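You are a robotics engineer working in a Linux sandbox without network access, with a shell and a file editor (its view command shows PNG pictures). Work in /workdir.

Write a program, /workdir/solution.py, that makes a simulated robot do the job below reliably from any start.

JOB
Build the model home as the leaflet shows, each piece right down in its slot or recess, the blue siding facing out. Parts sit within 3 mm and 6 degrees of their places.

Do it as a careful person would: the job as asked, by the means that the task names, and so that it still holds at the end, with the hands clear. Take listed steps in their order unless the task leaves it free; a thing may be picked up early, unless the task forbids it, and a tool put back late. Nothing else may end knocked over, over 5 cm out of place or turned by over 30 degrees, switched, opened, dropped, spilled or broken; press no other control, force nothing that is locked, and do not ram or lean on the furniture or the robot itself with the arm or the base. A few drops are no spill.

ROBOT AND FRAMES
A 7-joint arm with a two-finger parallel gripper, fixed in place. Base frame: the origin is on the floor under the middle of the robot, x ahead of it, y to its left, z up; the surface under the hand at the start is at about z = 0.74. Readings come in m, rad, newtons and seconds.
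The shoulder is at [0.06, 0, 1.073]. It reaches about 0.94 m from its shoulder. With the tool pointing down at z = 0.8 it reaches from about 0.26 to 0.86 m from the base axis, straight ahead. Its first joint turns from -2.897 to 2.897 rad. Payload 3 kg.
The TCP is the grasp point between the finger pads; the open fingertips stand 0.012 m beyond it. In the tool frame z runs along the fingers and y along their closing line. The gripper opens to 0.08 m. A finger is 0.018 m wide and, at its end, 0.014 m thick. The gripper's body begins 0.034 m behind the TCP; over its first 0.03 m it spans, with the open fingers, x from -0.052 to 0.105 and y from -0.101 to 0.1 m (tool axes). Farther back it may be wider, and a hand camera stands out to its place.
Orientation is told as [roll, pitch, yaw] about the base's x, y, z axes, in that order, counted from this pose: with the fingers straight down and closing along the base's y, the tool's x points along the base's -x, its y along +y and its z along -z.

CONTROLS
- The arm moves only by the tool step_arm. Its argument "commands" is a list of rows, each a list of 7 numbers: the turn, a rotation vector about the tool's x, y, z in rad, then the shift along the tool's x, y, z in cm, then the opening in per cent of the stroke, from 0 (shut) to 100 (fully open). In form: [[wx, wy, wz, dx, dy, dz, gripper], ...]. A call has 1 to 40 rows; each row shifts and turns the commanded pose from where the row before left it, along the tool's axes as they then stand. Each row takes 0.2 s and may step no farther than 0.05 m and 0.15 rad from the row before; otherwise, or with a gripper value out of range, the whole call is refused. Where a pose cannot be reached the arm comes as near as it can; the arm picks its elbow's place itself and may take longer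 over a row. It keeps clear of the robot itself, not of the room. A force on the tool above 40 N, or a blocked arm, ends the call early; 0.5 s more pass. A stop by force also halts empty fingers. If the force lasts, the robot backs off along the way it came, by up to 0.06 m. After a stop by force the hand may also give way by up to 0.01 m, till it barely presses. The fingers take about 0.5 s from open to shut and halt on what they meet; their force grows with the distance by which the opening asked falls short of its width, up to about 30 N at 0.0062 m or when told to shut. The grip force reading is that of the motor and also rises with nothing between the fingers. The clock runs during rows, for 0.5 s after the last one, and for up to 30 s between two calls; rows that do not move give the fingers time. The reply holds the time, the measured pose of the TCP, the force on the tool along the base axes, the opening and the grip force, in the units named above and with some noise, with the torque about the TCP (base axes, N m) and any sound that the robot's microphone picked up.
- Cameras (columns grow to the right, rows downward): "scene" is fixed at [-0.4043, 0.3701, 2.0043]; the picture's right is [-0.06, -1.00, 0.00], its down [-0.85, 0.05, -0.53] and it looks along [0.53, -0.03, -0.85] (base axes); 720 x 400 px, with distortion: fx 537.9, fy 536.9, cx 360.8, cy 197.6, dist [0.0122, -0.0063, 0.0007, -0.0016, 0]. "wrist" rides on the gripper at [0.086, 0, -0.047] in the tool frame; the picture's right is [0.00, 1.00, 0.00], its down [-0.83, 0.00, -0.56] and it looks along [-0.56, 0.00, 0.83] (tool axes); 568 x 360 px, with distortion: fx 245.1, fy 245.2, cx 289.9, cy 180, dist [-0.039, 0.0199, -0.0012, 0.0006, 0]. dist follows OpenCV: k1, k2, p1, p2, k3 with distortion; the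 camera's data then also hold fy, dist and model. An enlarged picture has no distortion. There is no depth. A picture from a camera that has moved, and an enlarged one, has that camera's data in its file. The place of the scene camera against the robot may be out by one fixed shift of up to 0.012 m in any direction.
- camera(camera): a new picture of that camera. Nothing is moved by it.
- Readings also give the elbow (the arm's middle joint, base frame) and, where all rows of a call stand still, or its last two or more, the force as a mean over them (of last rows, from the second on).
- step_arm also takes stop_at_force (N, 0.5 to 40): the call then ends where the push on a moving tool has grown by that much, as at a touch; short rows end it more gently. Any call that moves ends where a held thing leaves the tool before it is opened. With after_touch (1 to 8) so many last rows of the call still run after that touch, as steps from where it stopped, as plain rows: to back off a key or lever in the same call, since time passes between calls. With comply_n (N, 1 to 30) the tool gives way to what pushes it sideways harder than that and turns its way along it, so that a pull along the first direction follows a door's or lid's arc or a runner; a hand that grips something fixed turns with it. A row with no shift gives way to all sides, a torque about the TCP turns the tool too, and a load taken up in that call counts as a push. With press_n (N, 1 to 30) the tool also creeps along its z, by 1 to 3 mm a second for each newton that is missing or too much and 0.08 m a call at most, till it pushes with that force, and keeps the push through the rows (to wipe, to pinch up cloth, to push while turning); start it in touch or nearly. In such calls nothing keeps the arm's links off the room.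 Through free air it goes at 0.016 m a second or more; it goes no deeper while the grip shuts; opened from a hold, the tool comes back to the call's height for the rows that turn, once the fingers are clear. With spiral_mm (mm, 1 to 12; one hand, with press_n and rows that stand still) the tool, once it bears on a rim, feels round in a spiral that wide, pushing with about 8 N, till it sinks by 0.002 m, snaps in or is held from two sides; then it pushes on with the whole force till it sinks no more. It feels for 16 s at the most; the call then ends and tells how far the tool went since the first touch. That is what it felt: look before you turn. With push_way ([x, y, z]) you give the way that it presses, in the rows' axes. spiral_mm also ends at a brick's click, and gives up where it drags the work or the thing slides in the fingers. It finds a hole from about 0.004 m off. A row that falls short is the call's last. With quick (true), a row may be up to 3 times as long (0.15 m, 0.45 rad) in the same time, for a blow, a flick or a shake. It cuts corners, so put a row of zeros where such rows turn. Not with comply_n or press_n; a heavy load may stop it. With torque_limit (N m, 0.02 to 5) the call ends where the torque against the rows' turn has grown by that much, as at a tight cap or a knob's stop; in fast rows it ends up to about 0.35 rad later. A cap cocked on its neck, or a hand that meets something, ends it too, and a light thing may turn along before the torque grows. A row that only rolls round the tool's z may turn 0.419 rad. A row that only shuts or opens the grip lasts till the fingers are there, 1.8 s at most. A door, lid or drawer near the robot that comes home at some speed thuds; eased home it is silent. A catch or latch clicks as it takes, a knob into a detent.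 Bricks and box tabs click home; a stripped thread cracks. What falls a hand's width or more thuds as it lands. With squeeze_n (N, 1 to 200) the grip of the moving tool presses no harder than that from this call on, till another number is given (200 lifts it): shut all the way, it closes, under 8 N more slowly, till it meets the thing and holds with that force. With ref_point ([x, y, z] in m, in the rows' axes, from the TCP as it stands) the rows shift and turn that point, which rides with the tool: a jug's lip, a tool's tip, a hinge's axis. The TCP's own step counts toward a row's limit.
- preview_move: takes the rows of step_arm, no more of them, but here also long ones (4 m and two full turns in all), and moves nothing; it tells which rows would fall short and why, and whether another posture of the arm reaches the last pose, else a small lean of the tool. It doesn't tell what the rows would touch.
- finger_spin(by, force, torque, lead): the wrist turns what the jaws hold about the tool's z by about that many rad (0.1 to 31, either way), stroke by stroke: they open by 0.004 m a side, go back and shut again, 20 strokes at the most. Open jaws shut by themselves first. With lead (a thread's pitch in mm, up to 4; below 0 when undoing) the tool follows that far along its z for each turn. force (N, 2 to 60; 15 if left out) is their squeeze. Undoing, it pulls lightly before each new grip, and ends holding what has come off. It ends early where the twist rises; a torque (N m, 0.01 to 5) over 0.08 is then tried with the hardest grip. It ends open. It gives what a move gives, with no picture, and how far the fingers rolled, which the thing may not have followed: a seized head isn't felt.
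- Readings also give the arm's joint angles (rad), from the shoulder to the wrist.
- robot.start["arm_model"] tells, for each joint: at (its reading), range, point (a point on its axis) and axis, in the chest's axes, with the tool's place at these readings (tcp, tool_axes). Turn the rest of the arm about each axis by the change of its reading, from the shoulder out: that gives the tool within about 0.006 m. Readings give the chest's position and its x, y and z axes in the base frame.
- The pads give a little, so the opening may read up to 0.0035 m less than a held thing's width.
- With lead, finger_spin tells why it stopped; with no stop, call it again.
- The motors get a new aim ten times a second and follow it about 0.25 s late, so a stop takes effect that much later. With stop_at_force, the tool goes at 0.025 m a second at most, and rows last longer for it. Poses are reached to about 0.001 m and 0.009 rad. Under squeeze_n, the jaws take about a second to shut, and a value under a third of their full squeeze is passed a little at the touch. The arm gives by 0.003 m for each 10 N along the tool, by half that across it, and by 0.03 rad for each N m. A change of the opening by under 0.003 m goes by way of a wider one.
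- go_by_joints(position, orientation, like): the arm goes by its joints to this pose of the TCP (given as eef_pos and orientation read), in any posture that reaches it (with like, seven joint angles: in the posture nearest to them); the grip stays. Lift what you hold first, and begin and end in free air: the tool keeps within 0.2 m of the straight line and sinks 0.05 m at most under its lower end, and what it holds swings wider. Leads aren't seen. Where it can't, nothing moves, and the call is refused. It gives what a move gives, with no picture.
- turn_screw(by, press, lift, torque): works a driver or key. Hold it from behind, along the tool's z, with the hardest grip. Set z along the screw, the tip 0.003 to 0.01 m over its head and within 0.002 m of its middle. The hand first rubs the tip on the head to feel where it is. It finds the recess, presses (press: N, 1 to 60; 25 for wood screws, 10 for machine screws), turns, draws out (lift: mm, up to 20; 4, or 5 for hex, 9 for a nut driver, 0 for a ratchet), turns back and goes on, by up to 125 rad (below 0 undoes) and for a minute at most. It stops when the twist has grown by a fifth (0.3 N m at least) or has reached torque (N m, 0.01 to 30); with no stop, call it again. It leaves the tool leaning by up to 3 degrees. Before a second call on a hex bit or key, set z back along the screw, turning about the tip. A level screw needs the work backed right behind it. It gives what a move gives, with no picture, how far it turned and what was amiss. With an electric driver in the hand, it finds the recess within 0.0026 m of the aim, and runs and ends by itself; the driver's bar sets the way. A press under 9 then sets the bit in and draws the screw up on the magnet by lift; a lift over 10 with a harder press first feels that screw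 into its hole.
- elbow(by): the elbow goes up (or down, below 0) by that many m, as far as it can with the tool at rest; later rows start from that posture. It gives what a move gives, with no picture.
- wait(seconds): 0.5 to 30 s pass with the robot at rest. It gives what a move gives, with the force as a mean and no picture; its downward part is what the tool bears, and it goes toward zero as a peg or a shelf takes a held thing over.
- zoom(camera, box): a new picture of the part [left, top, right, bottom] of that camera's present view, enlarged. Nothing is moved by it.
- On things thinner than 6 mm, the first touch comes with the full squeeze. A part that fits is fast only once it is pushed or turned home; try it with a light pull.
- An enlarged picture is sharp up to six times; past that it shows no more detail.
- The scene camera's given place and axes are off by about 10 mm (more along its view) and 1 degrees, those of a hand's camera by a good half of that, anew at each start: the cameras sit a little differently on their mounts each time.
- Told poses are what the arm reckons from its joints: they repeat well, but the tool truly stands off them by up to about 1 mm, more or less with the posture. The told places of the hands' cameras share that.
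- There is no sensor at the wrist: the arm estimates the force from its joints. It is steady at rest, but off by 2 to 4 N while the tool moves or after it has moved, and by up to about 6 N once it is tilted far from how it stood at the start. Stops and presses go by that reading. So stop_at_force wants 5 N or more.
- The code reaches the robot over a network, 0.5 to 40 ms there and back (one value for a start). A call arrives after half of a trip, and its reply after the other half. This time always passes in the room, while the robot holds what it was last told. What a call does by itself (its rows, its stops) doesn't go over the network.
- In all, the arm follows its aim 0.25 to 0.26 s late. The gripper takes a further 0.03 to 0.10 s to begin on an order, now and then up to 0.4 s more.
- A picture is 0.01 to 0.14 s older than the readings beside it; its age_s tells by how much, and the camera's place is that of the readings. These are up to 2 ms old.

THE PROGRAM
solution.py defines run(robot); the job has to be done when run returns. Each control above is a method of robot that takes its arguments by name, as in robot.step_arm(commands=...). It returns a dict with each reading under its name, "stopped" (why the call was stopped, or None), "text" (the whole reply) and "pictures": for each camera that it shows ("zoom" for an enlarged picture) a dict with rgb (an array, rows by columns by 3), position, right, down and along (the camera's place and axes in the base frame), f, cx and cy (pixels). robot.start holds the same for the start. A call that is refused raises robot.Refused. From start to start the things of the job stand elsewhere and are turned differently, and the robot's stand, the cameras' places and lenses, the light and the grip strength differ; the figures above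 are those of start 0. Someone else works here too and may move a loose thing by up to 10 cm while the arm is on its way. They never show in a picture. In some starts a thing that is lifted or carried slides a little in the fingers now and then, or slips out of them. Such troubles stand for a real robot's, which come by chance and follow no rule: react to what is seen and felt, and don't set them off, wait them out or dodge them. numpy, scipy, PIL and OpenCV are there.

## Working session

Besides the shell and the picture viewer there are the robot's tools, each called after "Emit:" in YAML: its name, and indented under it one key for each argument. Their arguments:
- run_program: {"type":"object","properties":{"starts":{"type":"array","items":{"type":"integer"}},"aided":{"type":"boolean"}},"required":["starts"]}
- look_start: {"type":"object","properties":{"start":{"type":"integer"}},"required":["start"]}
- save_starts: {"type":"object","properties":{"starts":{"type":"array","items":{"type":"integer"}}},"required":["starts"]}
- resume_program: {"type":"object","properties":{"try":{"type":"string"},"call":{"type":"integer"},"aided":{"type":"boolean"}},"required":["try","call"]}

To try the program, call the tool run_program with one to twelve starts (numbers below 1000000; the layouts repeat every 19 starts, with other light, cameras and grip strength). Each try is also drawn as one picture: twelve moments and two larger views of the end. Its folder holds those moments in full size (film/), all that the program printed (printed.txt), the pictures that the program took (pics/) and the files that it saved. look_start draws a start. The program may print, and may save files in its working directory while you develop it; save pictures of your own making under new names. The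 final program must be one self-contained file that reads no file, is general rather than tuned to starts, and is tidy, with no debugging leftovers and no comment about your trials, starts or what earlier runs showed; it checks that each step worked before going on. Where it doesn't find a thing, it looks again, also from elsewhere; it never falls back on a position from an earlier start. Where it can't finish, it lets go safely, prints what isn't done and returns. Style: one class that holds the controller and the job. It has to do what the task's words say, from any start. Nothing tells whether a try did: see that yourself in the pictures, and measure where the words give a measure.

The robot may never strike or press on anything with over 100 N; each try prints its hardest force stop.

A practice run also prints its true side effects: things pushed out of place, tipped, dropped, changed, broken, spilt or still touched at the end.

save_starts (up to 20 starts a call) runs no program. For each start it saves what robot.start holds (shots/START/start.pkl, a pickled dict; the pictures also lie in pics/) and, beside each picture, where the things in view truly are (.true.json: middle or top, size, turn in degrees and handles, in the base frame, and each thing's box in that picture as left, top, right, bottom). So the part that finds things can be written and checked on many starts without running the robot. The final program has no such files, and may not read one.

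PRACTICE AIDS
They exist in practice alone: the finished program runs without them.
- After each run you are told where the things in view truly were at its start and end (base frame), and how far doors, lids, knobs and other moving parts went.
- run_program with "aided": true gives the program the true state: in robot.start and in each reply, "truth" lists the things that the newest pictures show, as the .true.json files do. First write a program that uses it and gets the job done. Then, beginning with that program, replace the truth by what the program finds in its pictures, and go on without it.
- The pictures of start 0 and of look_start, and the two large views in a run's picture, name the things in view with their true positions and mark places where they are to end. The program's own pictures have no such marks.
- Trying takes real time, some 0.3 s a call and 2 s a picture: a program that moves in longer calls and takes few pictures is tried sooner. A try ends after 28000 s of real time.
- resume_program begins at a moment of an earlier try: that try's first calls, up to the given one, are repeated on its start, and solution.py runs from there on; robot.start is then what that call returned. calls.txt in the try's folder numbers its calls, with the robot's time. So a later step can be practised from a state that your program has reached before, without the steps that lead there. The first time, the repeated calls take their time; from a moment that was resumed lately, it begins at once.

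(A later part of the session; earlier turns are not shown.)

```bash
cd /workdir; cat dev/src/30_vision.py
```

```text
# ---------------------------------------------------------------- matching shapes to pictures

BINS = 8
CHART_REACH, CHART_CELL = 1100, 5
STILL = np.zeros((1, 3))


def log_colours(rgb):
    """Log red / green, log blue / green and log brightness of each pixel."""
    r, g, b = np.moveaxis(np.log(np.float32(rgb) + 10), -1, 0)
    return np.stack([r - g, b - g, (r + g + b) / 3], -1)


def table_tones(views):
    """The log colours of the pale, nearly grey pixels, which are mostly table."""
    tones = np.concatenate([log_colours(view.rgb[::6, ::6]).reshape(-1, 3) for view in views])
    return tones[(tones[:, 2] > 4.7) & (abs(tones[:, 0] + 0.08) < 0.17) & (abs(tones[:, 1] - 0.06) < 0.14)]


def exposure(view):
    """The table's log colour in this view; its brightness is held below where white burns out."""
    tones = table_tones([view])
    brightness = np.median(tones[:, 2]) if len(tones) > 1000 else view.white[2]
    return np.float32([*view.white[:2], min(brightness, 5.36)])


def project(view, points):
    local = apply(inverse(view.camera), points)
    return view.centre + view.focal * local[..., :2] / np.maximum(local[..., 2:], 1)


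def in_frame(view, pixels, margin=4):
    return ((pixels > margin) & (pixels < np.array(view.rgb.shape[1::-1]) - 1 - margin)).all(-1)


def scale(view, point):
    """Pixels to the mm at a point."""
    return view.focal / max(apply(inverse(view.camera), point)[2], 20)


def evidence(view, level):
    """Maps of edges in each direction and of each colour, halved in size with each level."""
    if level not in view.maps:
        if level:
            finer = evidence(view, level - 1)
            maps = [cv2.pyrDown(cv2.dilate(m, np.ones((3, 3))) if i < BINS else m) for i, m in enumerate(finer)]
        else:
            smooth = cv2.GaussianBlur(view.image, (0, 0), 1.0)
            dx, dy = (cv2.Sobel(smooth, cv2.CV_32F, *order, scale=1 / 8) for order in ((1, 0), (0, 1)))
            across = [np.linalg.norm(dx * float(np.cos(a)) + dy * float(np.sin(a)), axis=2)
                      for a in np.arange(BINS) * np.pi / BINS]
            edges = [np.maximum(across[i] - across[i - BINS // 2] - 0.008, 0) for i in range(BINS)]
            tone = log_colours(cv2.GaussianBlur(view.rgb, (0, 0), 0.8)) - exposure(view)
            colours = [1 / (1 + (((tone - np.float32(c[:3])) / np.float32(c[3:])) ** 2).sum(2) / 4) ** 2
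                       for c in COLOURS.values()]
            maps = [255 * m for m in [e / (e + 0.03) for e in edges] + colours]
        view.maps[level] = np.array(maps).astype(np.uint8)
    return view.maps[level]


def edge_bins(normals):
    return np.round(np.arctan2(normals[:, 1], normals[:, 0]) * BINS / np.pi).astype(int) % BINS


def in_sight(view, points, screens):
    seen = in_frame(view, project(view, points))
    for body, pose in view.screens + screens:
        seen[seen] = ~hidden(body, pose, view.camera[:3, 3], points[seen])
    return seen


def visible_edges(body, pose, view, screens):
    """The edge points that the view shows, with their pixels, outward normals and weights."""
    facing = np.einsum('nsk,nk->ns', body.sides, apply(inverse(pose), view.camera[:3, 3]) - body.edge) > 0
    outline = (facing.sum(1) == 1) & ~body.joint & ~body.border
    sharp = (body.sides[:, 0] * body.sides[:, 1]).sum(1) < 0.8
    index = np.flatnonzero(facing.any(1) & (outline | body.border | (sharp & (body.edge_colour >= 0))))
    index = index[in_sight(view, apply(pose, body.edge[index]), [(body, pose)] + screens)]
    points = apply(pose, body.edge[index])
    pixels = project(view, points)
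    tangent = unit(project(view, points + 0.1 * body.way[index] @ pose[:3, :3].T) - pixels)
    normals = tangent[:, ::-1] * (-1, 1)
    outward = project(view, points + 0.1 * body.sides[index].sum(1) @ pose[:3, :3].T) - pixels
    normals *= np.where((normals * outward).sum(1) < 0, -1, 1)[:, None]
    return Record(points=points, pixels=pixels, normals=normals, outline=outline[index], colour=body.edge_colour[index],
                  weights=np.where(outline[index] | body.border[index], 1.0, 0.4))


def probes(body, pose, view, screens, margin):
    """Where the view should show what: rows of a point, a map of evidence and a weight."""
    eye = view.camera[:3, 3]
    edges = visible_edges(body, pose, view, screens)
    skin, normals = apply(pose, body.skin), body.normal @ pose[:3, :3].T
    weights = (unit(eye - skin) * normals).sum(1) * (0.6 + 0.4 * normals[:, 2])
    shown = (weights > 0.05) & (body.skin_colour >= 0)
    shown[shown] = in_sight(view, skin[shown], [(body, pose)] + screens)
    rim = edges.outline & (edges.colour >= 0)
    around = edges.points[rim] + margin * edges.normals[rim] @ view.camera[:3, :2].T
    free = ~hidden(body, pose, eye, eye + 2 * (around - eye))
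    return [np.c_[edges.points, edge_bins(edges.normals), edges.weights],
            np.c_[skin[shown], BINS + body.skin_colour[shown], weights[shown]],
            np.c_[around[free], BINS + edges.colour[rim][free], np.ones(free.sum())]]


def rate(body, pose, views, screens, shifts, blur):
    """How well the body matches the views at each shift of the pose, about 0 to 1.

    Edges and colours should be where the body has them, and its colours should end at its outline.
    """
    sums, weights = np.zeros((3, len(shifts))), np.zeros(3)
    for view in views:
        level = int(np.clip(np.round(np.log2(blur * scale(view, apply(pose, body.middle)))), 0, 4))
        maps = evidence(view, level)
        back = inverse(view.camera)
        offsets = np.float32(shifts @ back[:3, :3].T)[:, None]
        for kind, rows in enumerate(probes(body, pose, view, screens, 1.5 + blur)):
            x, y, z = (np.float32(apply(back, rows[:, :3]))[:, k] + offsets[..., k] for k in range(3))
            zoom = float(view.focal / 2 ** level) / z
            u, v = (np.clip(c * zoom + float(mid / 2 ** level + 0.5), 0, size - 1).astype(np.int32)
                    for c, mid, size in zip((x, y), view.centre, maps.shape[:0:-1]))
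            found = maps.ravel()[(rows[:, 3].astype(np.int32) * maps.shape[1] + v) * maps.shape[2] + u]
            sums[kind] += found @ np.float32(rows[:, 4] / 255)
            weights[kind] += rows[:, 4].sum()
    enough = 0.12 * np.array([len(body.edge), 0.5 * len(body.skin), 0.4 * len(body.edge)])
    return np.array([0.8, 0.4, -0.3]) @ (sums / np.maximum(weights, enough)[:, None])


def climb(body, pose, views, screens, blur, finest, axes=2, pivots=(UP,)):
    """Improves a pose by ever finer shifts along the first few axes and turns about the pivots."""
    body = thinned(body, 600)
    while True:
        shifts = lattice(2 * blur, blur / 1.5, axes)
        for pivot in pivots:
            trials = [swivelled(pose, apply(pose, body.middle), pivot * k * blur / body.radius) for k in (0, -1, 1, -2, 2)]
            scores = np.array([rate(body, trial, views, screens, shifts, blur) for trial in trials])
            best, shift = np.unravel_index(scores.argmax(), scores.shape)
            pose = at(*shifts[shift]) @ trials[best]
        if blur <= finest:
            return pose
        blur = max(blur / 2, finest)


def clearest(body, pose, views, count):
    """The few views that show the body nearest to their middle; those that show it whole if there are any."""
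    middle, corners = apply(pose, body.middle), apply(pose, body.corners)
    seeing = [view for view in views if in_sight(view, middle[None], [])[0]]
    whole = [view for view in seeing if in_frame(view, project(view, corners), 0).all()]
    return sorted(whole or seeing, key=lambda view: abs(project(view, middle) / view.rgb.shape[1::-1] - 0.5).max())[:count]


def promise(body, spots, views):
    """For each spot, how much the edges and colours around it suggest the body, however it is turned."""
    colours, counts = np.unique(body.skin_colour[(body.normal[:, 2] > 0.5) & (body.skin_colour >= 0)], return_counts=True)
    result = np.zeros(len(spots))
    for view in views:
        pixels = project(view, spots + body.middle[2] * UP)
        seen = in_frame(view, pixels)
        if seen.any():
            maps = np.float32(evidence(view, 2)) / 255
            blur = 0.1 * body.radius * scale(view, spots[seen].mean(0))
            u, v = (pixels[seen] / 4).astype(int).T
            edges, *tints = (cv2.GaussianBlur(m, (0, 0), blur)[v, u] for m in [maps[:BINS].mean(0), *maps[BINS + colours]])
            tint = np.exp(np.average(np.log(np.array(tints) + 0.1), axis=0, weights=np.sqrt(counts)))
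            pale = np.uint8(log_colours(view.rgb[::4, ::4])[..., 2] > view.white[2] - 0.6)
            table = cv2.morphologyEx(pale, cv2.MORPH_CLOSE, np.ones((int(7 * blur) | 1,) * 2))[v, u]
            result[seen] = np.maximum(result[seen], np.minimum(edges, 0.45) * tint * (0.2 + table))
    return result


def chart_table(views):
    """Two charts on a grid: where the table top is, and how far each cell is from anything not bare table."""
    grid = lattice(CHART_REACH, CHART_CELL) + TABLE * UP
    bare, nearest = np.zeros(len(grid), np.uint8), np.ones(len(grid))
    for view in views:
        pixels = project(view, grid)
        off_middle = abs(pixels / view.rgb.shape[1::-1] - 0.5).max(1)
        better = in_sight(view, grid, []) & (off_middle < nearest)
        u, v = pixels[better].astype(int).T
        tone = log_colours(cv2.blur(view.rgb, (3, 3))[v, u]) - exposure(view)
        bare[better], nearest[better] = (abs(tone[:, :2]).max(1) < 0.1) & (tone[:, 2] > -0.6), off_middle[better]
    bare = cv2.morphologyEx(bare.reshape(round(len(grid) ** 0.5), -1), cv2.MORPH_OPEN, np.ones((3, 3)))
    outline = max(cv2.findContours(bare, cv2.RETR_EXTERNAL, cv2.CHAIN_APPROX_SIMPLE)[0], key=cv2.contourArea)
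    top = cv2.fillConvexPoly(np.zeros_like(bare), cv2.convexHull(outline), 1)
    return top > 0, CHART_CELL * cv2.distanceTransform(bare * top, cv2.DIST_L2, 5)


def charted(chart, points):
    cells = np.round((points[:, :2] + CHART_REACH) / CHART_CELL).astype(int)
    return chart[tuple(np.clip(cells, 0, len(chart) - 1).T)]


def search(body, poses, views, screens, spots):
    """Tries the poses (given about the origin) at the most promising spots; the best matches first."""
    blur = grain(body)
    spots = spots[np.argsort(-promise(body, spots, views))[:int(50000 / blur ** 2)]]
    blocks = np.round(spots / 100) @ (1, 1000, 0)
    sketch, hits = thinned(body, 250), []
    for block in np.unique(blocks):
        group = spots[blocks == block]
        centre = group.mean(0)
        near = clearest(body, at(*centre), views, 2 if body.radius > 120 else 1)
        for pose in poses if near else ():
            scores = rate(sketch, at(*centre) @ pose, near, screens, group - centre, blur)
            hits.append((scores.max(), at(*group[scores.argmax()]) @ pose))
    found = []
    for _, pose in sorted(hits, key=lambda hit: -hit[0]):
        if len(found) < 16 and all(apart(body.corners, pose, other) > 5 * blur for other in found):
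            found.append(pose)
    matches = []
    for pose in found:
        near = clearest(body, pose, views, 2)
        climbed = [climb(body, pose, [view], screens, blur, 1.0) for view in near]
        tries = [(rate(body, pose, [view], screens, STILL, 1.0)[0], pose) for pose, view in zip(climbed, near)]
        if tries:
            shown = max(in_frame(view, project(view, apply(pose, body.corners)), 0).mean() for view in near)
            score, pose = best_of(tries)
            matches.append((score * (0.6 + 0.4 * shown), pose))
    return sorted(matches, key=lambda match: -match[0])


def grain(body):
    """The coarsest detail at which the body can still be told."""
    return float(np.clip(body.radius / 10, 2.5, 9))


def turns(body, like=1):
    """Turns about the vertical, closely enough spaced for a search of a body with so many like turns."""
    span = 2 * np.pi / like
    count = max(1, round(span * max(3.5, body.radius / 15)))
    return [at(yaw=span * k / count) for k in range(count)]


def attitudes(name, fallen):
    """The turns to try in a search for a piece: upright, and if it may have fallen also lying or leaning."""
    body, lying = SHAPES[name], resting_poses(name)[1:]
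    if name in WALLS:
        lying += [lowered(body, twist(turn=(lean, 0, 0)) @ at(*-body.middle)) for lean in (-1.15, -0.7, -0.3, 0.3, 0.7, 1.15)]
    return turns(body, LIKE_TURNS.get(name, 1)) + [turn @ pose for pose in lying if fallen for turn in turns(body)]


def edge_offsets(view, pixels, normals, reach):
    """The way along each normal to the likeliest edge in the picture, and how far that edge rises above the grain."""
    ticks = np.arange(-reach - 3, reach + 3.01, 0.5)
    profile = 0
    for side in (-2, -1, 0, 1, 2):
        spots = np.float32((pixels + side * normals[:, ::-1] * (1, -1))[:, None] + ticks[:, None] * normals[:, None])
        profile += cv2.remap(view.image, spots[..., 0], spots[..., 1], cv2.INTER_LINEAR,
                             borderMode=cv2.BORDER_REPLICATE) / 5
    slope = 2 * np.linalg.norm(gaussian_filter1d(profile, 1.6, axis=1, order=1), axis=2)
    peaks = (slope >= np.roll(slope, 1, 1)) & (slope > np.roll(slope, -1, 1)) & (abs(ticks) <= reach)
    merit = peaks * np.sqrt(slope) * np.exp(-0.5 * (ticks / (0.6 * reach)) ** 2)
    best, rows = np.clip(merit.argmax(1), 1, len(ticks) - 2), np.arange(len(slope))
    before, top, after = (slope[rows, best + k] for k in (-1, 0, 1))
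    between = np.clip(0.5 * (before - after) / np.minimum(before - 2 * top + after, -1e-9), -1, 1)
    return ticks[best] + 0.5 * between, np.maximum(top - 2 * np.percentile(slope, 25), 0) * (merit.max(1) > 0)


def edge_terms(body, pose, view, screens, reach):
    """Measures the body's edges: for each, the direction in space that it pins down and its miss in mm."""
    edges = visible_edges(body, pose, view, screens)
    if not len(edges.points):
        return np.zeros((0, 3)), np.zeros((0, 3)), np.zeros(0), np.zeros(0)
    depth = apply(inverse(view.camera), edges.points)[:, 2]
    offsets, strength = edge_offsets(view, edges.pixels, edges.normals, max(2.5, reach * view.focal / np.median(depth)))
    slant = -((edges.pixels - view.centre) * edges.normals).sum(1) / view.focal
    pins = np.c_[edges.normals, slant] @ view.camera[:3, :3].T
    return edges.points, pins, offsets * depth / view.focal, edges.weights * strength ** 2 / (strength ** 2 + 0.02 ** 2)


def levers(frame, points, pins):
    """How far each edge moves along its pin for a shift and a turn in the frame."""
    return np.c_[pins @ frame[:3, :3], np.cross(points - frame[:3, 3], pins) @ frame[:3, :3]]


def robust_step(slopes, misses, weights, reach, play, done):
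    """One least-squares step that discounts stray edges and stays near the starting guess."""
    prior = 1 / np.square(play)
    step = np.zeros(len(play))
    for _ in range(4):
        trust = weights / (1 + ((misses - slopes @ step) / (0.3 * reach)) ** 2) ** 2
        trust *= min(1, 60 / (weights.sum() + 1e-9)) / 0.3 ** 2
        step = np.linalg.solve(slopes.T * trust @ slopes + np.diag(prior), slopes.T * trust @ misses - prior * done)
    return step


def fit(body, pose, views, screens, play, axes=None, reaches=(2.5, 1.8, 1.2, 0.9, 0.9)):
    """Lays the body's edges on those of the pictures; play is the doubt in each shift and turn."""
    frame = at(*apply(pose, body.middle))
    if axes is not None:
        frame[:3, :3] = axes[:3, :3]
    done = np.zeros(6)
    for reach in reaches:
        now = nudged(pose, frame, done)
        points, pins, misses, weights = map(np.concatenate, zip(*(edge_terms(body, now, v, screens, reach) for v in views)))
        done += robust_step(levers(frame, points, pins), misses, weights, reach, play, done)
    return nudged(pose, frame, done)


def support(body, pose, views, screens, within=0.7, least=None):
    """The share of the body's visible edges that the pictures show within so many mm.

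    Where fewer edge points than the least are in sight, the share is counted against that number.
    """
    met = count = 0
    for view in views:
        misses, weights = edge_terms(body, pose, view, screens, 2 * within)[2:]
        met += weights[abs(misses) < within].sum()
        count += visible_edges(body, pose, view, screens).weights.sum()
    return met / max(count, least or 0.05 * len(body.edge))


def likeness(body, pose, views, screens):
    """How surely all the views show the body in a pose: about 0.5 by chance, and up to 2."""
    return rate(body, pose, views, screens, STILL, 0.7)[0] + min(support(body, pose, [v], screens, 0.9) for v in views)


def trace(body, pose, view, screens):
    """The edges of a held body that would show a slide, just where the view has them, in the tool's frame."""
    edges = visible_edges(body, pose, view, screens)
    if not len(edges.points):
        return np.zeros((0, 3)), np.zeros((0, 2))
    size = apply(inverse(view.camera), edges.points)[:, 2] / view.focal
    offsets, strength = edge_offsets(view, edges.pixels, edges.normals, 1.2 / np.median(size))
    points = edges.points + (offsets * size)[:, None] * (edges.normals @ view.camera[:3, :2].T)
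    telling = (strength > 0.02) & (abs(edges.normals[:, 1]) > 0.35)
    return apply(inverse(view.tool), points[telling]), edges.normals[telling]


def slide_since(traced, view, screens):
    """How far the traced edges have clearly sunk in a later view."""
    seen = in_sight(view, apply(view.tool, traced[0]), screens)
    points, normals = apply(view.tool, traced[0][seen]), traced[1][seen]
    weights, drops = abs(normals[:, 1]), np.arange(-0.5, 14, 0.1)
    if weights.sum() < 12:
        return 0.0
    pixels = project(view, points - drops[:, None, None] * UP)
    u, v = np.moveaxis(np.clip(pixels + 0.5, 0, np.array(view.rgb.shape[1::-1]) - 1).astype(int), -1, 0)
    scores = evidence(view, 0)[edge_bins(normals), v, u] @ weights / weights.sum() / 255
    return drops[scores.argmax()] if scores.max() > max(0.45, scores[drops < 0.55].max() + 0.28) else 0.0


def calibrate(views, plot):
    """The wrist camera's offset from its told place, and the plot's pose, that explain all the views."""
    marks = []
    for view in views:
        pose = climb(PLOT, plot, [view], [], 10, 1, axes=3)
        pose = fit(PLOT, pose, [view], [], (5, 5, 5, 0.02, 0.02, 0.02), reaches=(1.8, 1.5, 1.2, 0.9, 0.9))
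        if support(PLOT, pose, [view], []) > 0.67:
            points = visible_edges(PLOT, pose, view, []).points[::8]
            marks.append((view, apply(inverse(pose), points), project(view, points)))
    play = np.array([10, 10, 20, 0.015, 0.015, 0.015, 30, 30, 0.01, 0.001, 0.001, 0.1])

    def unpack(x):
        step = x * play
        return twist(step[:3], step[3:6]), nudged(plot, at(*plot[:3, 3]), step[6:])

    def misses(x):
        mount, pose = unpack(x)
        result = [x]
        for view, points, pixels in marks:
            view.camera = view.told @ mount
            result.append((project(view, apply(pose, points)) - pixels).ravel() * 8 / np.sqrt(len(points)))
        return np.concatenate(result)

    return (*unpack(least_squares(misses, np.zeros(12), loss='soft_l1').x), len(marks))


def triangulate(first, second):
    """Points in space for the features that two views share."""
    sift = cv2.SIFT_create(contrastThreshold=0.02)
    rays, marks = [], []
    for view in (first, second):
        keys, descriptors = sift.detectAndCompute(cv2.cvtColor(view.rgb, cv2.COLOR_RGB2GRAY), None)
        if len(keys) < 10:
            return np.zeros((0, 3))
        pixels = (np.array([key.pt for key in keys]) - view.centre) / view.focal
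        rays.append(unit(np.c_[pixels, np.ones(len(keys))] @ view.camera[:3, :3].T))
        marks.append(descriptors)
    pairs = np.array([(best.queryIdx, best.trainIdx) for best, other in cv2.BFMatcher().knnMatch(*marks, k=2)
                      if best.distance < 0.8 * other.distance], int).reshape(-1, 2)
    a, b = rays[0][pairs[:, 0]], rays[1][pairs[:, 1]]
    base, across = second.camera[:3, 3] - first.camera[:3, 3], np.cross(a, b)
    distance = (np.cross(base, b) * across).sum(1) / ((across ** 2).sum(1) + 1e-12)
    meet = (abs(unit(across) @ base) < 3) & (distance > 150)
    return first.camera[:3, 3] + a[meet] * distance[meet, None]


def leaning_board(points, facing):
    """The leaflet's stand as an obstacle, from points on its sheet; None if there are too few."""
    points = points[(points[:, 2] > TABLE + 20) & (points[:, 2] < TABLE + LEAFLET_HEIGHT)]
    best = None
    for yaw in facing - QUARTER + np.arange(-0.9, 0.9, 0.01):
        x, y, z = apply(inverse(at(z=TABLE, yaw=yaw)), points).T
        base = y - LEAFLET_LEAN * z
        near = abs(base[:, None] - base) < 4
        if len(near) and (best is None or near.sum(1).max() > len(best[1])):
            on_sheet = near[near.sum(1).argmax()]
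            best = yaw, x[on_sheet], base[on_sheet].mean()
    if best is None or len(best[1]) < 25:
        return None
    yaw, across, base = best
    left, right = np.percentile(across, (2, 98))
    spare = max(LEAFLET_WIDTH - (right - left), 15)
    back = LEAFLET_LEAN * LEAFLET_HEIGHT
    outline = ((0, 0), (back, LEAFLET_HEIGHT), (back + 30, LEAFLET_HEIGHT), (back + 60, 0))
    ends = [[(x, y, z) for y, z in outline] for x in (left - spare, right + spare)]
    return shape([loft(*ends, None)], 100), at(z=TABLE, yaw=yaw) @ at(0, base)
```

```bash
cd /workdir; cat dev/src/40_arm.py; sed -n 1,400p dev/src/50_builder.py
```

```text
# ---------------------------------------------------------------- the arm's kinematics

def arm_from(start):
    """The arm as its joints' axes, points and ranges at one set of readings."""
    model = start['arm_model']
    chest = twist(1000 * np.array(start['chest position']))
    tool = twist(1000 * np.array(model['tcp']))
    tool[:3, :3] = Rotation.from_matrix(np.array(model['tool_axes']).T).as_matrix()
    return Record(at=np.array(model['at']), range=np.array(model['range']), axes=unit(np.array(model['axis'])),
                  points=apply(chest, 1000 * np.array(model['point'])), tool=chest @ tool)


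def forward(arm, joints):
    """The tool's pose, and a point on each joint's axis with that axis."""
    pose, points, axes = np.eye(4), [], []
    for point, axis, angle in zip(arm.points, arm.axes, joints - arm.at):
        points.append(apply(pose, point))
        axes.append(pose[:3, :3] @ axis)
        turn = twist(turn=axis * angle)
        turn[:3, 3] = point - turn[:3, :3] @ point
        pose = pose @ turn
    return pose @ arm.tool, np.array(points), np.array(axes)


def settle(arm, tool, joints):
    """Joint angles for a tool pose, found from given ones with the third joint kept; None if there are none."""
    joints = np.array(joints, float)
    for _ in range(20):
        pose, points, axes = forward(arm, joints)
        miss = np.r_[(tool - pose)[:3, 3] / 400, turn_of(tool @ inverse(pose))]
        if abs(miss).max() < 2e-4:
            low = arm.range[6].mean() - np.pi
            joints[6] = (joints[6] - low) % (2 * np.pi) + low
            margin = np.minimum(joints - arm.range[:, 0], arm.range[:, 1] - joints)
            return joints if margin.min() > 0.08 and joints[3] > 0.62 and abs(joints[4]) < 2 else None
        slopes = np.c_[np.cross(axes, pose[:3, 3] - points) / 400, axes]
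        slopes[2] = 0
        step = slopes @ np.linalg.solve(slopes.T @ slopes + 1e-4 * np.eye(6), miss)
        joints += step / max(1, 2 * abs(step).max())
    return None


def follow(arm, tool, joints):
    """The posture at a tool pose that follows on from another; None if the wrist would have to swing round."""
    result = None if joints is None else settle(arm, tool, joints)
    return result if result is not None and abs(result - joints)[4::2].max() < 0.9 else None


def posture(arm, tool):
    """A posture for a tool pose with the elbow up, or swung aside as little as will do; None if there is none."""
    if np.linalg.norm(apply(tool, (0, 0, -207)) - SHOULDER) > 810:
        return None
    angle = heading(tool[:3, 3])
    roll = angle - yaw_of_hand(tool)
    for swing in (0, 0.4, -0.4, 0.8, -0.8):
        joints = settle(arm, tool, [angle - 0.7 * swing, 0.3, swing, 1.9, 0, 1.0, roll])
        if joints is not None:
            return joints
    return None


def stepping(stops, most):
    """Postures that pass through the stops, with steps of at most so much in each joint."""
    result = stops[:1]
    for first, last in zip(stops, stops[1:]):
        result += list(np.linspace(first, last, int((abs(last - first) / most).max()) + 2)[1:])
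    return result


def link_points(arm, joints):
    """Points along the middle of the forearm and wrist."""
    tool, points, _ = forward(arm, joints)
    ends = [points[3], points[4], apply(tool, (0, 0, -210)), apply(tool, (0, 0, -170))]
    return np.concatenate([a + (b - a) * np.linspace(0, 1, 6)[:, None] for a, b in zip(ends, ends[1:])])


# ---------------------------------------------------------------- the controller and the job

LINK_RADIUS = 62.0
ROOMY = 9.0
CLEAR, SURE, LIKELY = 1.65, 1.4, 1.15

# The doubt in a pose's three shifts and three turns.
ON_TABLE = (4, 4, 0.6, 0.004, 0.004, 0.1)
ANYHOW = (3, 3, 3, 0.1, 0.1, 0.1)
AS_EXAMINED = (1, 1, 0.1, 0.002, 0.002, 0.02)
AS_SIGHTED = (1, 1, 0.6, 0.0015, 0.0015, 0.005)
IN_FINGERS = (0.8, 0.7, 2.5, 0.004, 0.04, 0.006)

# Where to try a piece's place, one time after another: along and across the finger pads.
FEELERS = ((0, 0), (-0.8, 0), (1.3, 0.9), (-1.3, -0.9), (1.3, -0.9), (-1.3, 0.9), (3, 0), (-3, 0))
HOVER = 90.0

# How to bend a way at its middle: outward from the shoulder, to the left and up.
DETOURS = (None, (-100, 0, 70), (-40, -120, 40), (-40, 120, 40), (-200, 0, 140), (-80, -220, 80), (-80, 220, 80))


class Setback(Exception):
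    """A step did not work out and has to be tried anew."""


class Impasse(Exception):
    """The job cannot be finished."""


def is_lying(piece, pose):
    return piece.name in SMALL and pose is not None and pose[2, 2] < 0.7


def no_plan():
    return Record(merit=-np.inf, hold=None, rest=None)


class Builder:
    """Moves the arm, keeps track of where everything is and builds the home."""

    def __init__(self, robot):
        self.robot = robot
        self.arm = arm_from(robot.start)
        self.read(robot.start)
        self.aim, self.opening = self.tool, 80.0
        self.wrist = robot.start['pictures']['wrist']
        self.told_mount = inverse(self.tool) @ self.told_pose(self.wrist)
        self.mount, self.bias = np.eye(4), np.zeros(3)
        self.white = np.float32([-0.06, 0.06, 5.28])
        self.plot = self.rack = self.leaflet = self.table_top = self.table_room = None
        self.house, self.plot_lost = PLOT, False
        self.held = self.grip = self.traced = self.held_width = None
        self.pieces = [Record(step=step, name=name, body=SHAPES[name], home=home, aside=aside, slot=None, racked=name in WALLS,
                              pose=None, refuge=None, guesses=[], trail=[], tried=[], felt_home=False, placed=False)
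                       for step, (name, home, aside) in enumerate(BUILD)]
        for name, slot in IN_RACK:
            next(piece for piece in self.pieces if piece.name == name and piece.slot is None).slot = slot

    # ------------------------------------------------------------ moving

    def read(self, reply):
        self.tool = twist(1000 * np.array(reply['eef_pos']))
        self.tool[:3, :3] = Rotation.from_euler('xyz', reply['orientation']).as_matrix() * (-1, 1, -1)
        self.joints = np.array(reply['joint angles'])
        self.width = 1000 * reply['width']
        self.force = np.array(reply['force'])
        self.stopped = reply['stopped']

    def rows(self, commands, **options):
        """Runs rows of a turn and a shift in mm, with the present opening."""
        commands = [[*map(float, row[:3]), *(float(mm) / 10 for mm in row[3:]), self.opening / 0.8] for row in commands]
        self.read(self.robot.step_arm(commands=commands, **options))

    def glide(self, goal, pace=25.0, **options):
        """Moves the tool straight to a pose, so many mm a row. True if nothing stopped it."""
        way, turn = (goal - self.aim)[:3, 3], turn_of(inverse(self.aim) @ goal)
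        count = int(np.clip(np.ceil(max(np.linalg.norm(way) / pace, np.linalg.norm(turn) / 0.1)), 1, 39))
        commands = [[*turn / count, *way / count @ (self.aim @ twist(turn=turn * k / count))[:3, :3]] for k in range(count)]
        self.rows(commands + [[0] * 6], **options)
        if not self.stopped:
            self.aim = goal
        elif options and np.linalg.norm(turn) < 0.02:
            self.aim = at(*unit(way) * (unit(way) @ (self.tool - goal)[:3, 3])) @ goal
        else:
            self.aim = self.tool
        return not self.stopped

    def reach(self, goal, pace=25.0):
        """Glides through free air and takes out any miss beyond the arm's own coarseness."""
        for _ in range(3):
            if not self.glide(goal, pace):
                return False
            miss = (goal - self.tool)[:3, 3]
            if np.hypot(*miss[:2]) < 1.0 and abs(miss[2]) < 1.5 and np.linalg.norm(turn_of(inverse(goal) @ self.tool)) < 0.012:
                return True
            self.aim = self.tool
        return np.linalg.norm(miss) < 3.0

    def set_fingers(self, opening):
        self.opening = float(np.clip(opening, 0, 80))
        self.rows([[0] * 6] * 2)

    def hop(self, joints):
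        """Goes to a posture by the joints, or else straight to its tool pose."""
        goal = forward(self.arm, joints)[0]
        angles = Rotation.from_matrix(goal[:3, :3] * (-1, 1, -1)).as_euler('xyz')
        try:
            self.read(self.robot.go_by_joints(position=(goal[:3, 3] / 1000).tolist(), orientation=angles.tolist(),
                                              like=joints.tolist()))
            self.aim = self.tool if self.stopped else goal
            return not self.stopped
        except self.robot.Refused:
            return self.reach(goal)

    def obstacles(self, without=None, ahead=False):
        """Everything known to stand on the table, as (shape, pose) pairs; ahead: at that piece's turn."""
        things = [(PLOT, self.plot), (RACK, self.rack), self.leaflet or (None, None)]
        things += [(piece.body, self.plot @ piece.home if piece.placed or (ahead and piece.step < without.step) else piece.pose)
                   for piece in self.pieces if piece is not without and piece is not self.held]
        return [thing for thing in things if thing[1] is not None]

    def room(self, joints, obstacles):
        """How much room the hand, what it holds and the forearm have in a posture."""
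        tool = forward(self.arm, joints)[0]
        points = [PALM.hull[::3], fingers(round(max(self.opening, self.width))).hull[::6]]
        if self.held:
            points.append(apply(self.grip, self.held.body.hull[::2]))
        return min(clearance(apply(tool, np.concatenate(points)), obstacles),
                   clearance(link_points(self.arm, joints), obstacles, 60 + LINK_RADIUS) - LINK_RADIUS)

    def routes(self, goal):
        """Ways to a pose, the lowest and most direct first: a pose to rise to, and postures to pass from there."""
        final, lowest = posture(self.arm, goal), min(self.aim[2, 3], goal[2, 3])
        rises = (0, 15, 30, 50, 70, 95, 120, 150, 190, 240, 300, 380) if final is not None else ()
        for detour, rise in itertools.product(DETOURS, rises):
            start, end = (at(z=max(lowest + rise - pose[2, 3], 0)) @ pose for pose in (self.aim, goal))
            first, last = follow(self.arm, start, self.joints), follow(self.arm, end, final)
            if first is None:
                start, first = self.aim, self.joints
            stops = [first, last]
            if detour and last is not None:
                middle = forward(self.arm, (first + last) / 2)[0]
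                bend = apply(at(yaw=heading(middle[:3, 3])), detour)
                stops.insert(1, settle(self.arm, at(*bend) @ middle, (first + last) / 2))
            if all(joints is not None for joints in stops):
                yield start, stops

    def travel(self, goal):
        """Brings the tool to a pose: up as far as need be, across by the joints, and down."""
        obstacles, best = self.obstacles() + [TABLE_TOP], (0, None, None)
        for start, stops in self.routes(goal):
            room = min(self.room(joints, obstacles) for joints in stepping(stops, 0.05))
            best = best_of([best, (room - 0.5 * len(stops), start, stops)])
            if room > 22:
                break
        room, start, stops = best
        if room < 5:
            raise Setback('there is no free way for the arm')
        arrived = start[2, 3] - self.aim[2, 3] < 1 or self.glide(start)
        for joints in stepping(stops, (0.6, 0.5, 1, 0.7, 1, 1, 2.2))[1:]:
            arrived = arrived and self.hop(joints)
        if not (arrived and (np.allclose(self.aim[:3, 3], goal[:3, 3], atol=0.5) or self.reach(goal))):
            raise Setback(f'the arm was stopped on its way ({self.stopped})')

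    # ------------------------------------------------------------ looking

    @staticmethod
    def told_pose(picture):
        pose = twist(1000 * np.array(picture['position']))
        pose[:3, :3] = Rotation.from_matrix(np.array([picture[k] for k in ('right', 'down', 'along')]).T).as_matrix()
        return pose

    def place_camera(self, view):
        """Gives a view its camera's and tool's pose as they are best known."""
        view.told = at(*-self.bias) @ view.reported
        view.camera, view.tool = view.told @ self.mount, view.told @ inverse(self.told_mount)
        view.screens = [(fingers(round(view.width), 3), view.tool), (PALM_ALONE, view.tool)]
        view.white = self.white
        return view

    def photograph(self, box):
        picture = self.robot.zoom(camera='wrist', box=[float(side) for side in box])['pictures']['zoom']
        rgb = np.ascontiguousarray(picture['rgb'][..., :3])
        return self.place_camera(Record(
            rgb=rgb, image=np.log(np.float32(rgb) + 25), focal=picture['f'], maps={}, width=self.width,
            centre=np.array([picture['cx'], picture['cy']]), reported=self.told_pose(picture), reading=self.tool))

    def look(self, points, margin=10.0):
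        """A picture enlarged on some points, with so many mm around them."""
        lens = Record(camera=self.tool @ self.told_mount @ self.mount, focal=self.wrist['f'],
                      centre=np.array([self.wrist['cx'], self.wrist['cy']]))
        size = np.array(self.wrist['rgb'].shape[1::-1], float)
        pixels, spare = project(lens, points), margin * scale(lens, points.mean(0))
        low, high = np.clip(pixels.min(0) - spare, 0, size), np.clip(pixels.max(0) + spare, 0, size)
        half = size / 2 * np.clip(((high - low) / size).max(), 0.2, 1)
        middle = np.clip((low + high) / 2, half, size - half)
        return self.photograph([*(middle - half), *(middle + half)])

    def vantage(self, point, distance, yaw, tilt=0.0, slant=0.42):
        """The tool pose that puts the camera so far from a point, which it sees this far off the fingers' line."""
        pose = hand_pose((0, 0, 0), yaw, tilt)
        eye = (self.told_mount @ self.mount)[:3, 3]
        return at(*(point - apply(pose, eye + distance * np.array([-np.sin(slant), 0, np.cos(slant)])))) @ pose

    def go_and_face(self, point, distance, yaws, tilts=(0.0, 0.2, -0.2, 0.4, 0.6), slant=0.42):
        """Goes to the first free vantage on a point among some yaws; returns that yaw, or None."""
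        obstacles = self.obstacles() + [TABLE_TOP]
        for farther, yaw, tilt in itertools.product((0, 70, 150), yaws, tilts):
            goal = self.vantage(point, distance + farther, yaw, tilt, slant)
            joints = posture(self.arm, goal)
            if joints is not None and self.room(joints, obstacles) > 30:
                self.travel(goal)
                return yaw
        return None

    def survey(self, offset=0.0):
        """Pictures of all the table within reach, from high up."""
        self.set_fingers(80)
        angles = np.radians([-40, -10, 20, 50, 80]) + offset
        if heading(self.tool[:3, 3]) > angles.mean():
            angles = angles[::-1]
        views = []
        self.reach(at(z=max(0, TABLE + 400 - self.aim[2, 3])) @ self.aim)
        for angle in angles:
            self.travel(hand_pose(polar(430, angle, TABLE + 460), angle, -0.2))
            views += [self.photograph((142, top, 426, top + 180)) for top in (0, 140)]
        return views

    def free_spots(self, others, spacing, middle=(400, 100), reach=900):
        """Spots on the table around a point, within the arm's reach and beside the other things."""
        spots = np.array([*middle[:2], TABLE]) + lattice(reach, spacing)
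        spots = spots[charted(self.table_top, spots) & (np.linalg.norm((spots - SHOULDER)[:, :2], axis=1) < 980)]
        for other, pose in others:
            local = apply(inverse(pose), spots)[:, :2]
            spots = spots[~((local > other.low[:2] - 5) & (local < other.high[:2] + 5)).all(1)]
        return spots

    def grounded(self, spots):
        """The points on the table, the plot or the rack that lie under some spots."""
        spots = spots * (1, 1, 0) + TABLE * UP
        for body, pose in filter(is_fixture, self.obstacles()):
            for level in (LAWN, RACK_TOP, FLOOR):
                probes = apply(inverse(pose), spots) * (1, 1, 0) + (level - 0.5) * UP
                spots[gaps(body.planes, probes).min(1) < 0, 2] = TABLE + level
        return spots

    def search_table(self, body, poses, views, others, *area, anywhere=False):
        """The distinct poses in which the views may show a body beside the others, the likeliest first.

        The body is looked for on the table; anywhere means on the plot and the rack as well.
        """
        spots = self.free_spots([thing for thing in others if not (anywhere and is_fixture(thing))], 1.5 * grain(body), *area)
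        found = []
        for score, pose in search(body, poses, views, [], self.grounded(spots) if anywhere else spots):
            distinct = all(apart(body.middle, pose, other) > 25 for other in found)
            if score > 0.3 and distinct and (anywhere or clearance(apply(pose, body.hull), filter(is_fixture, others)) > -2):
                found.append(pose)
        return found

    def look_around(self, pose, body):
        """A picture from high up of a body and of all the places to which it may have been moved."""
        middle, reach = apply(pose, body.middle), 110 + body.radius
        self.go_and_face(middle, 380, heading(middle) + np.array([0, 0.8, -0.8]))
        return self.look(middle + lattice(reach, reach), 0)

    def find_plot(self, views):
        """Finds the plot, and on it learns how the camera really sits on the hand."""
        for guess in self.search_table(PLOT, turns(PLOT), views, [])[:2]:
            middle, close = apply(guess, (0, 0, FLOOR)), []
            angle = heading(middle)
            self.note('guess', None, guess, clearest(PLOT, guess, views, 1), '')
            pairs = self.find_leaflet(angle)
            for turn, tilt, slant, aside in ((-1.5, 0, 0.45, 0), (0, -0.15, 0.7, -70), (0, 0.5, 0.4, 0),
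                                             (0, -0.15, 0.7, 70), (1.5, 0, 0.45, 0)):
                point = middle + aside * np.array([-np.sin(angle), np.cos(angle), 0])
                if self.go_and_face(point, 290, [angle + k * turn for k in (1, 0.7, 0.4)], [tilt], slant) is not None:
                    close.append(self.look(middle + lattice(110, 110), 0))
            self.learn_told_mount(views + close)
            mount, plot, used = calibrate([self.place_camera(v) for v in close + clearest(PLOT, guess, views, 2)], guess)
            self.note('calibrate', None, plot, close, used)
            if used >= 4:
                self.mount, self.plot = mount, standing(plot)
                self.leaflet = leaning_board(triangulate(*map(self.place_camera, pairs)), angle) or self.leaflet
                return True
        return False

    def learn_told_mount(self, views):
        """Relates the camera's told poses, which are the finer ones, to the tool's readings."""
        slopes = np.concatenate([np.c_[view.reading[:3, :3], np.eye(3)] for view in views])
        offsets = np.concatenate([(view.reported - view.reading)[:3, 3] for view in views])
        shift, self.bias = np.linalg.lstsq(slopes, offsets, rcond=None)[0].reshape(2, 3)
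        turn = Rotation.from_matrix([(inverse(view.reading) @ view.reported)[:3, :3] for view in views]).mean()
        self.told_mount = twist(shift, turn.as_rotvec())

    def find_leaflet(self, angle):
        """Measures the leaflet's stand, the one tall thing near the plot, from a pair of pictures."""
        self.leaflet = None
        for tilt, radius in ((0.45, 480), (0.3, 580)):
            pair = []
            for side in (-45, 45):
                self.travel(hand_pose(polar(radius, angle + side / radius, TABLE + 430), angle, tilt))
                pair.append(self.photograph((85, 20, 483, 272)))
            self.leaflet = leaning_board(triangulate(*pair), angle)
            if self.leaflet:
                break
        return pair

    def find_pieces(self, views):
        """Gives the rack and every piece its likeliest places in the survey."""
        for rack in self.search_rack(views)[:1]:
            self.put_rack(rack)
        for name in ('roof', 'bed', 'tree', 'porch', 'sofa', 'steps', 'bathtub', 'kitchen counter'):
            for piece in (piece for piece in self.pieces if piece.name == name):
                piece.pose, *piece.guesses = self.search_piece(piece, views)[:3] or [None]

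    def search_rack(self, views, *area):
        body = assembled(RACK, [(piece.body, piece.slot) for piece in self.pieces if piece.racked], 8)
        poses = self.search_table(body, turns(body), views, [(PLOT, self.plot)], *area)[:2]
        return [pose @ at(yaw=flip) for pose in poses for flip in (0, np.pi)]

    def put_rack(self, rack):
        self.rack = rack
        for piece in self.pieces:
            if piece.racked:
                piece.pose = rack @ piece.slot

    def search_piece(self, piece, views, *area, fallen=False):
        return self.search_table(piece.body, attitudes(piece.name, fallen), views, self.obstacles(piece), *area, anywhere=fallen)

    def sightings(self, piece, views, *area):
        """The poses in which the views may show a piece: in its rack, standing on the table, or fallen."""
        for rack in self.search_rack(views, *area)[:3] if piece.racked else ():
            self.put_rack(rack)
            yield piece.pose
        if not piece.trail:
            yield from self.search_piece(piece, views, *area)[:3]
        if piece.trail or not area:
            yield from self.search_piece(piece, views, *area, fallen=True)[:3]

    def likely_poses(self, piece):
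        """Where a piece may be: where it was, near there or along the way it was carried, as surveyed, or anywhere."""
        last = piece.pose
        if last is not None:
            yield last
            for pose in piece.trail or [self.rack if piece.racked else last]:
                view = self.look_around(pose, RACK if piece.racked else piece.body)
                yield from self.sightings(piece, [view], pose[:3, 3], 130)
        yield from piece.guesses
        yield from self.sightings(piece, self.survey(0.26))

    def view_twice(self, body, pose, screens):
        """Close pictures of a body from two sides on which little hides it."""
        middle, skin, distance, views = apply(pose, body.middle), apply(pose, body.skin[::5]), 190 + 0.6 * body.radius, []

        def drawback(yaw):
            eye = (self.vantage(middle, distance, yaw) @ self.told_mount)[:3, 3]
            unseen = np.any([hidden(*screen, eye, skin) for screen in screens], 0).mean()
            return abs(wrap(yaw - heading(middle))) + 6 * unseen

        yaws = sorted(yaw_of(pose) + QUARTER * np.arange(4), key=drawback)
        for _ in range(2):
            taken = self.go_and_face(middle, distance, yaws)
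            if taken is not None:
                views.append(self.look(apply(pose, body.corners), 20))
                yaws = [yaw for yaw in yaws if abs(np.sin(yaw - taken)) > 0.6] + [taken + 0.5, taken - 0.5]
        return views

    def match(self, piece, guess, views, screens):
        """How surely the views show a piece near a guessed pose, and its pose in them.

        Unless it clearly stands as guessed, it is also tried on its other sides and leaning.
        """
        body, middle = piece.body, apply(guess, piece.body.middle)

        def judged(pose, play, doubt):
            pose = fit(body, pose, views, screens, play, reaches=(1.5, 1.2, 0.9, 0.9))
            if clearance(apply(pose, body.middle[None]), itertools.filterfalse(is_fixture, screens)) < 0:
                return 0, pose
            expected = piece.felt_home and apart(body.middle, pose, self.plot @ piece.home) < 6
            return likeness(body, pose, views, screens) - doubt + expected * (0.5 if piece.name in WALLS else 0.25), pose

        flips = [guess] + ([] if piece.name in LIKE_TURNS else [swivelled(guess, middle, np.pi * UP)])
        matches = [judged(climb(body, pose, views, screens, 3, 0.7), ON_TABLE, 0) for pose in flips]
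        if best_of(matches)[0] < CLEAR:
            if piece.name in SMALL or piece.trail:
                spots = self.grounded(middle + lattice(9 * grain(body), 1.5 * grain(body)))
                found = search(body, attitudes(piece.name, True), views, screens, spots)
                matches += [judged(climb(body, pose, views, screens, 1.5, 0.7), ON_TABLE, 0.05) for _, pose in found[:6]]
            likeliest = [pose for _, pose in sorted(matches, key=lambda match: -match[0])]
            for pose in [guess] + likeliest[:4 if piece.trail else 1]:
                blur = max(grain(body), 2.8) if piece.trail else 2.8
                matches.append(judged(climb(body, pose, views, screens, blur, 0.7, 3, pose[:3, :3].T), ANYHOW, 0.08))
        self.note('examine', piece, best_of(matches)[1], views, ' '.join('%.2f' % m[0] for m in matches))
        return best_of(matches)

    def examine(self, piece, guess):
        """Takes a close look at where a piece may be; returns how surely it is there, and its pose."""
        screens = self.obstacles(piece)
        views = self.view_twice(piece.body, guess, screens)
        return self.match(piece, guess, views, screens) if views else (0, guess)
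```

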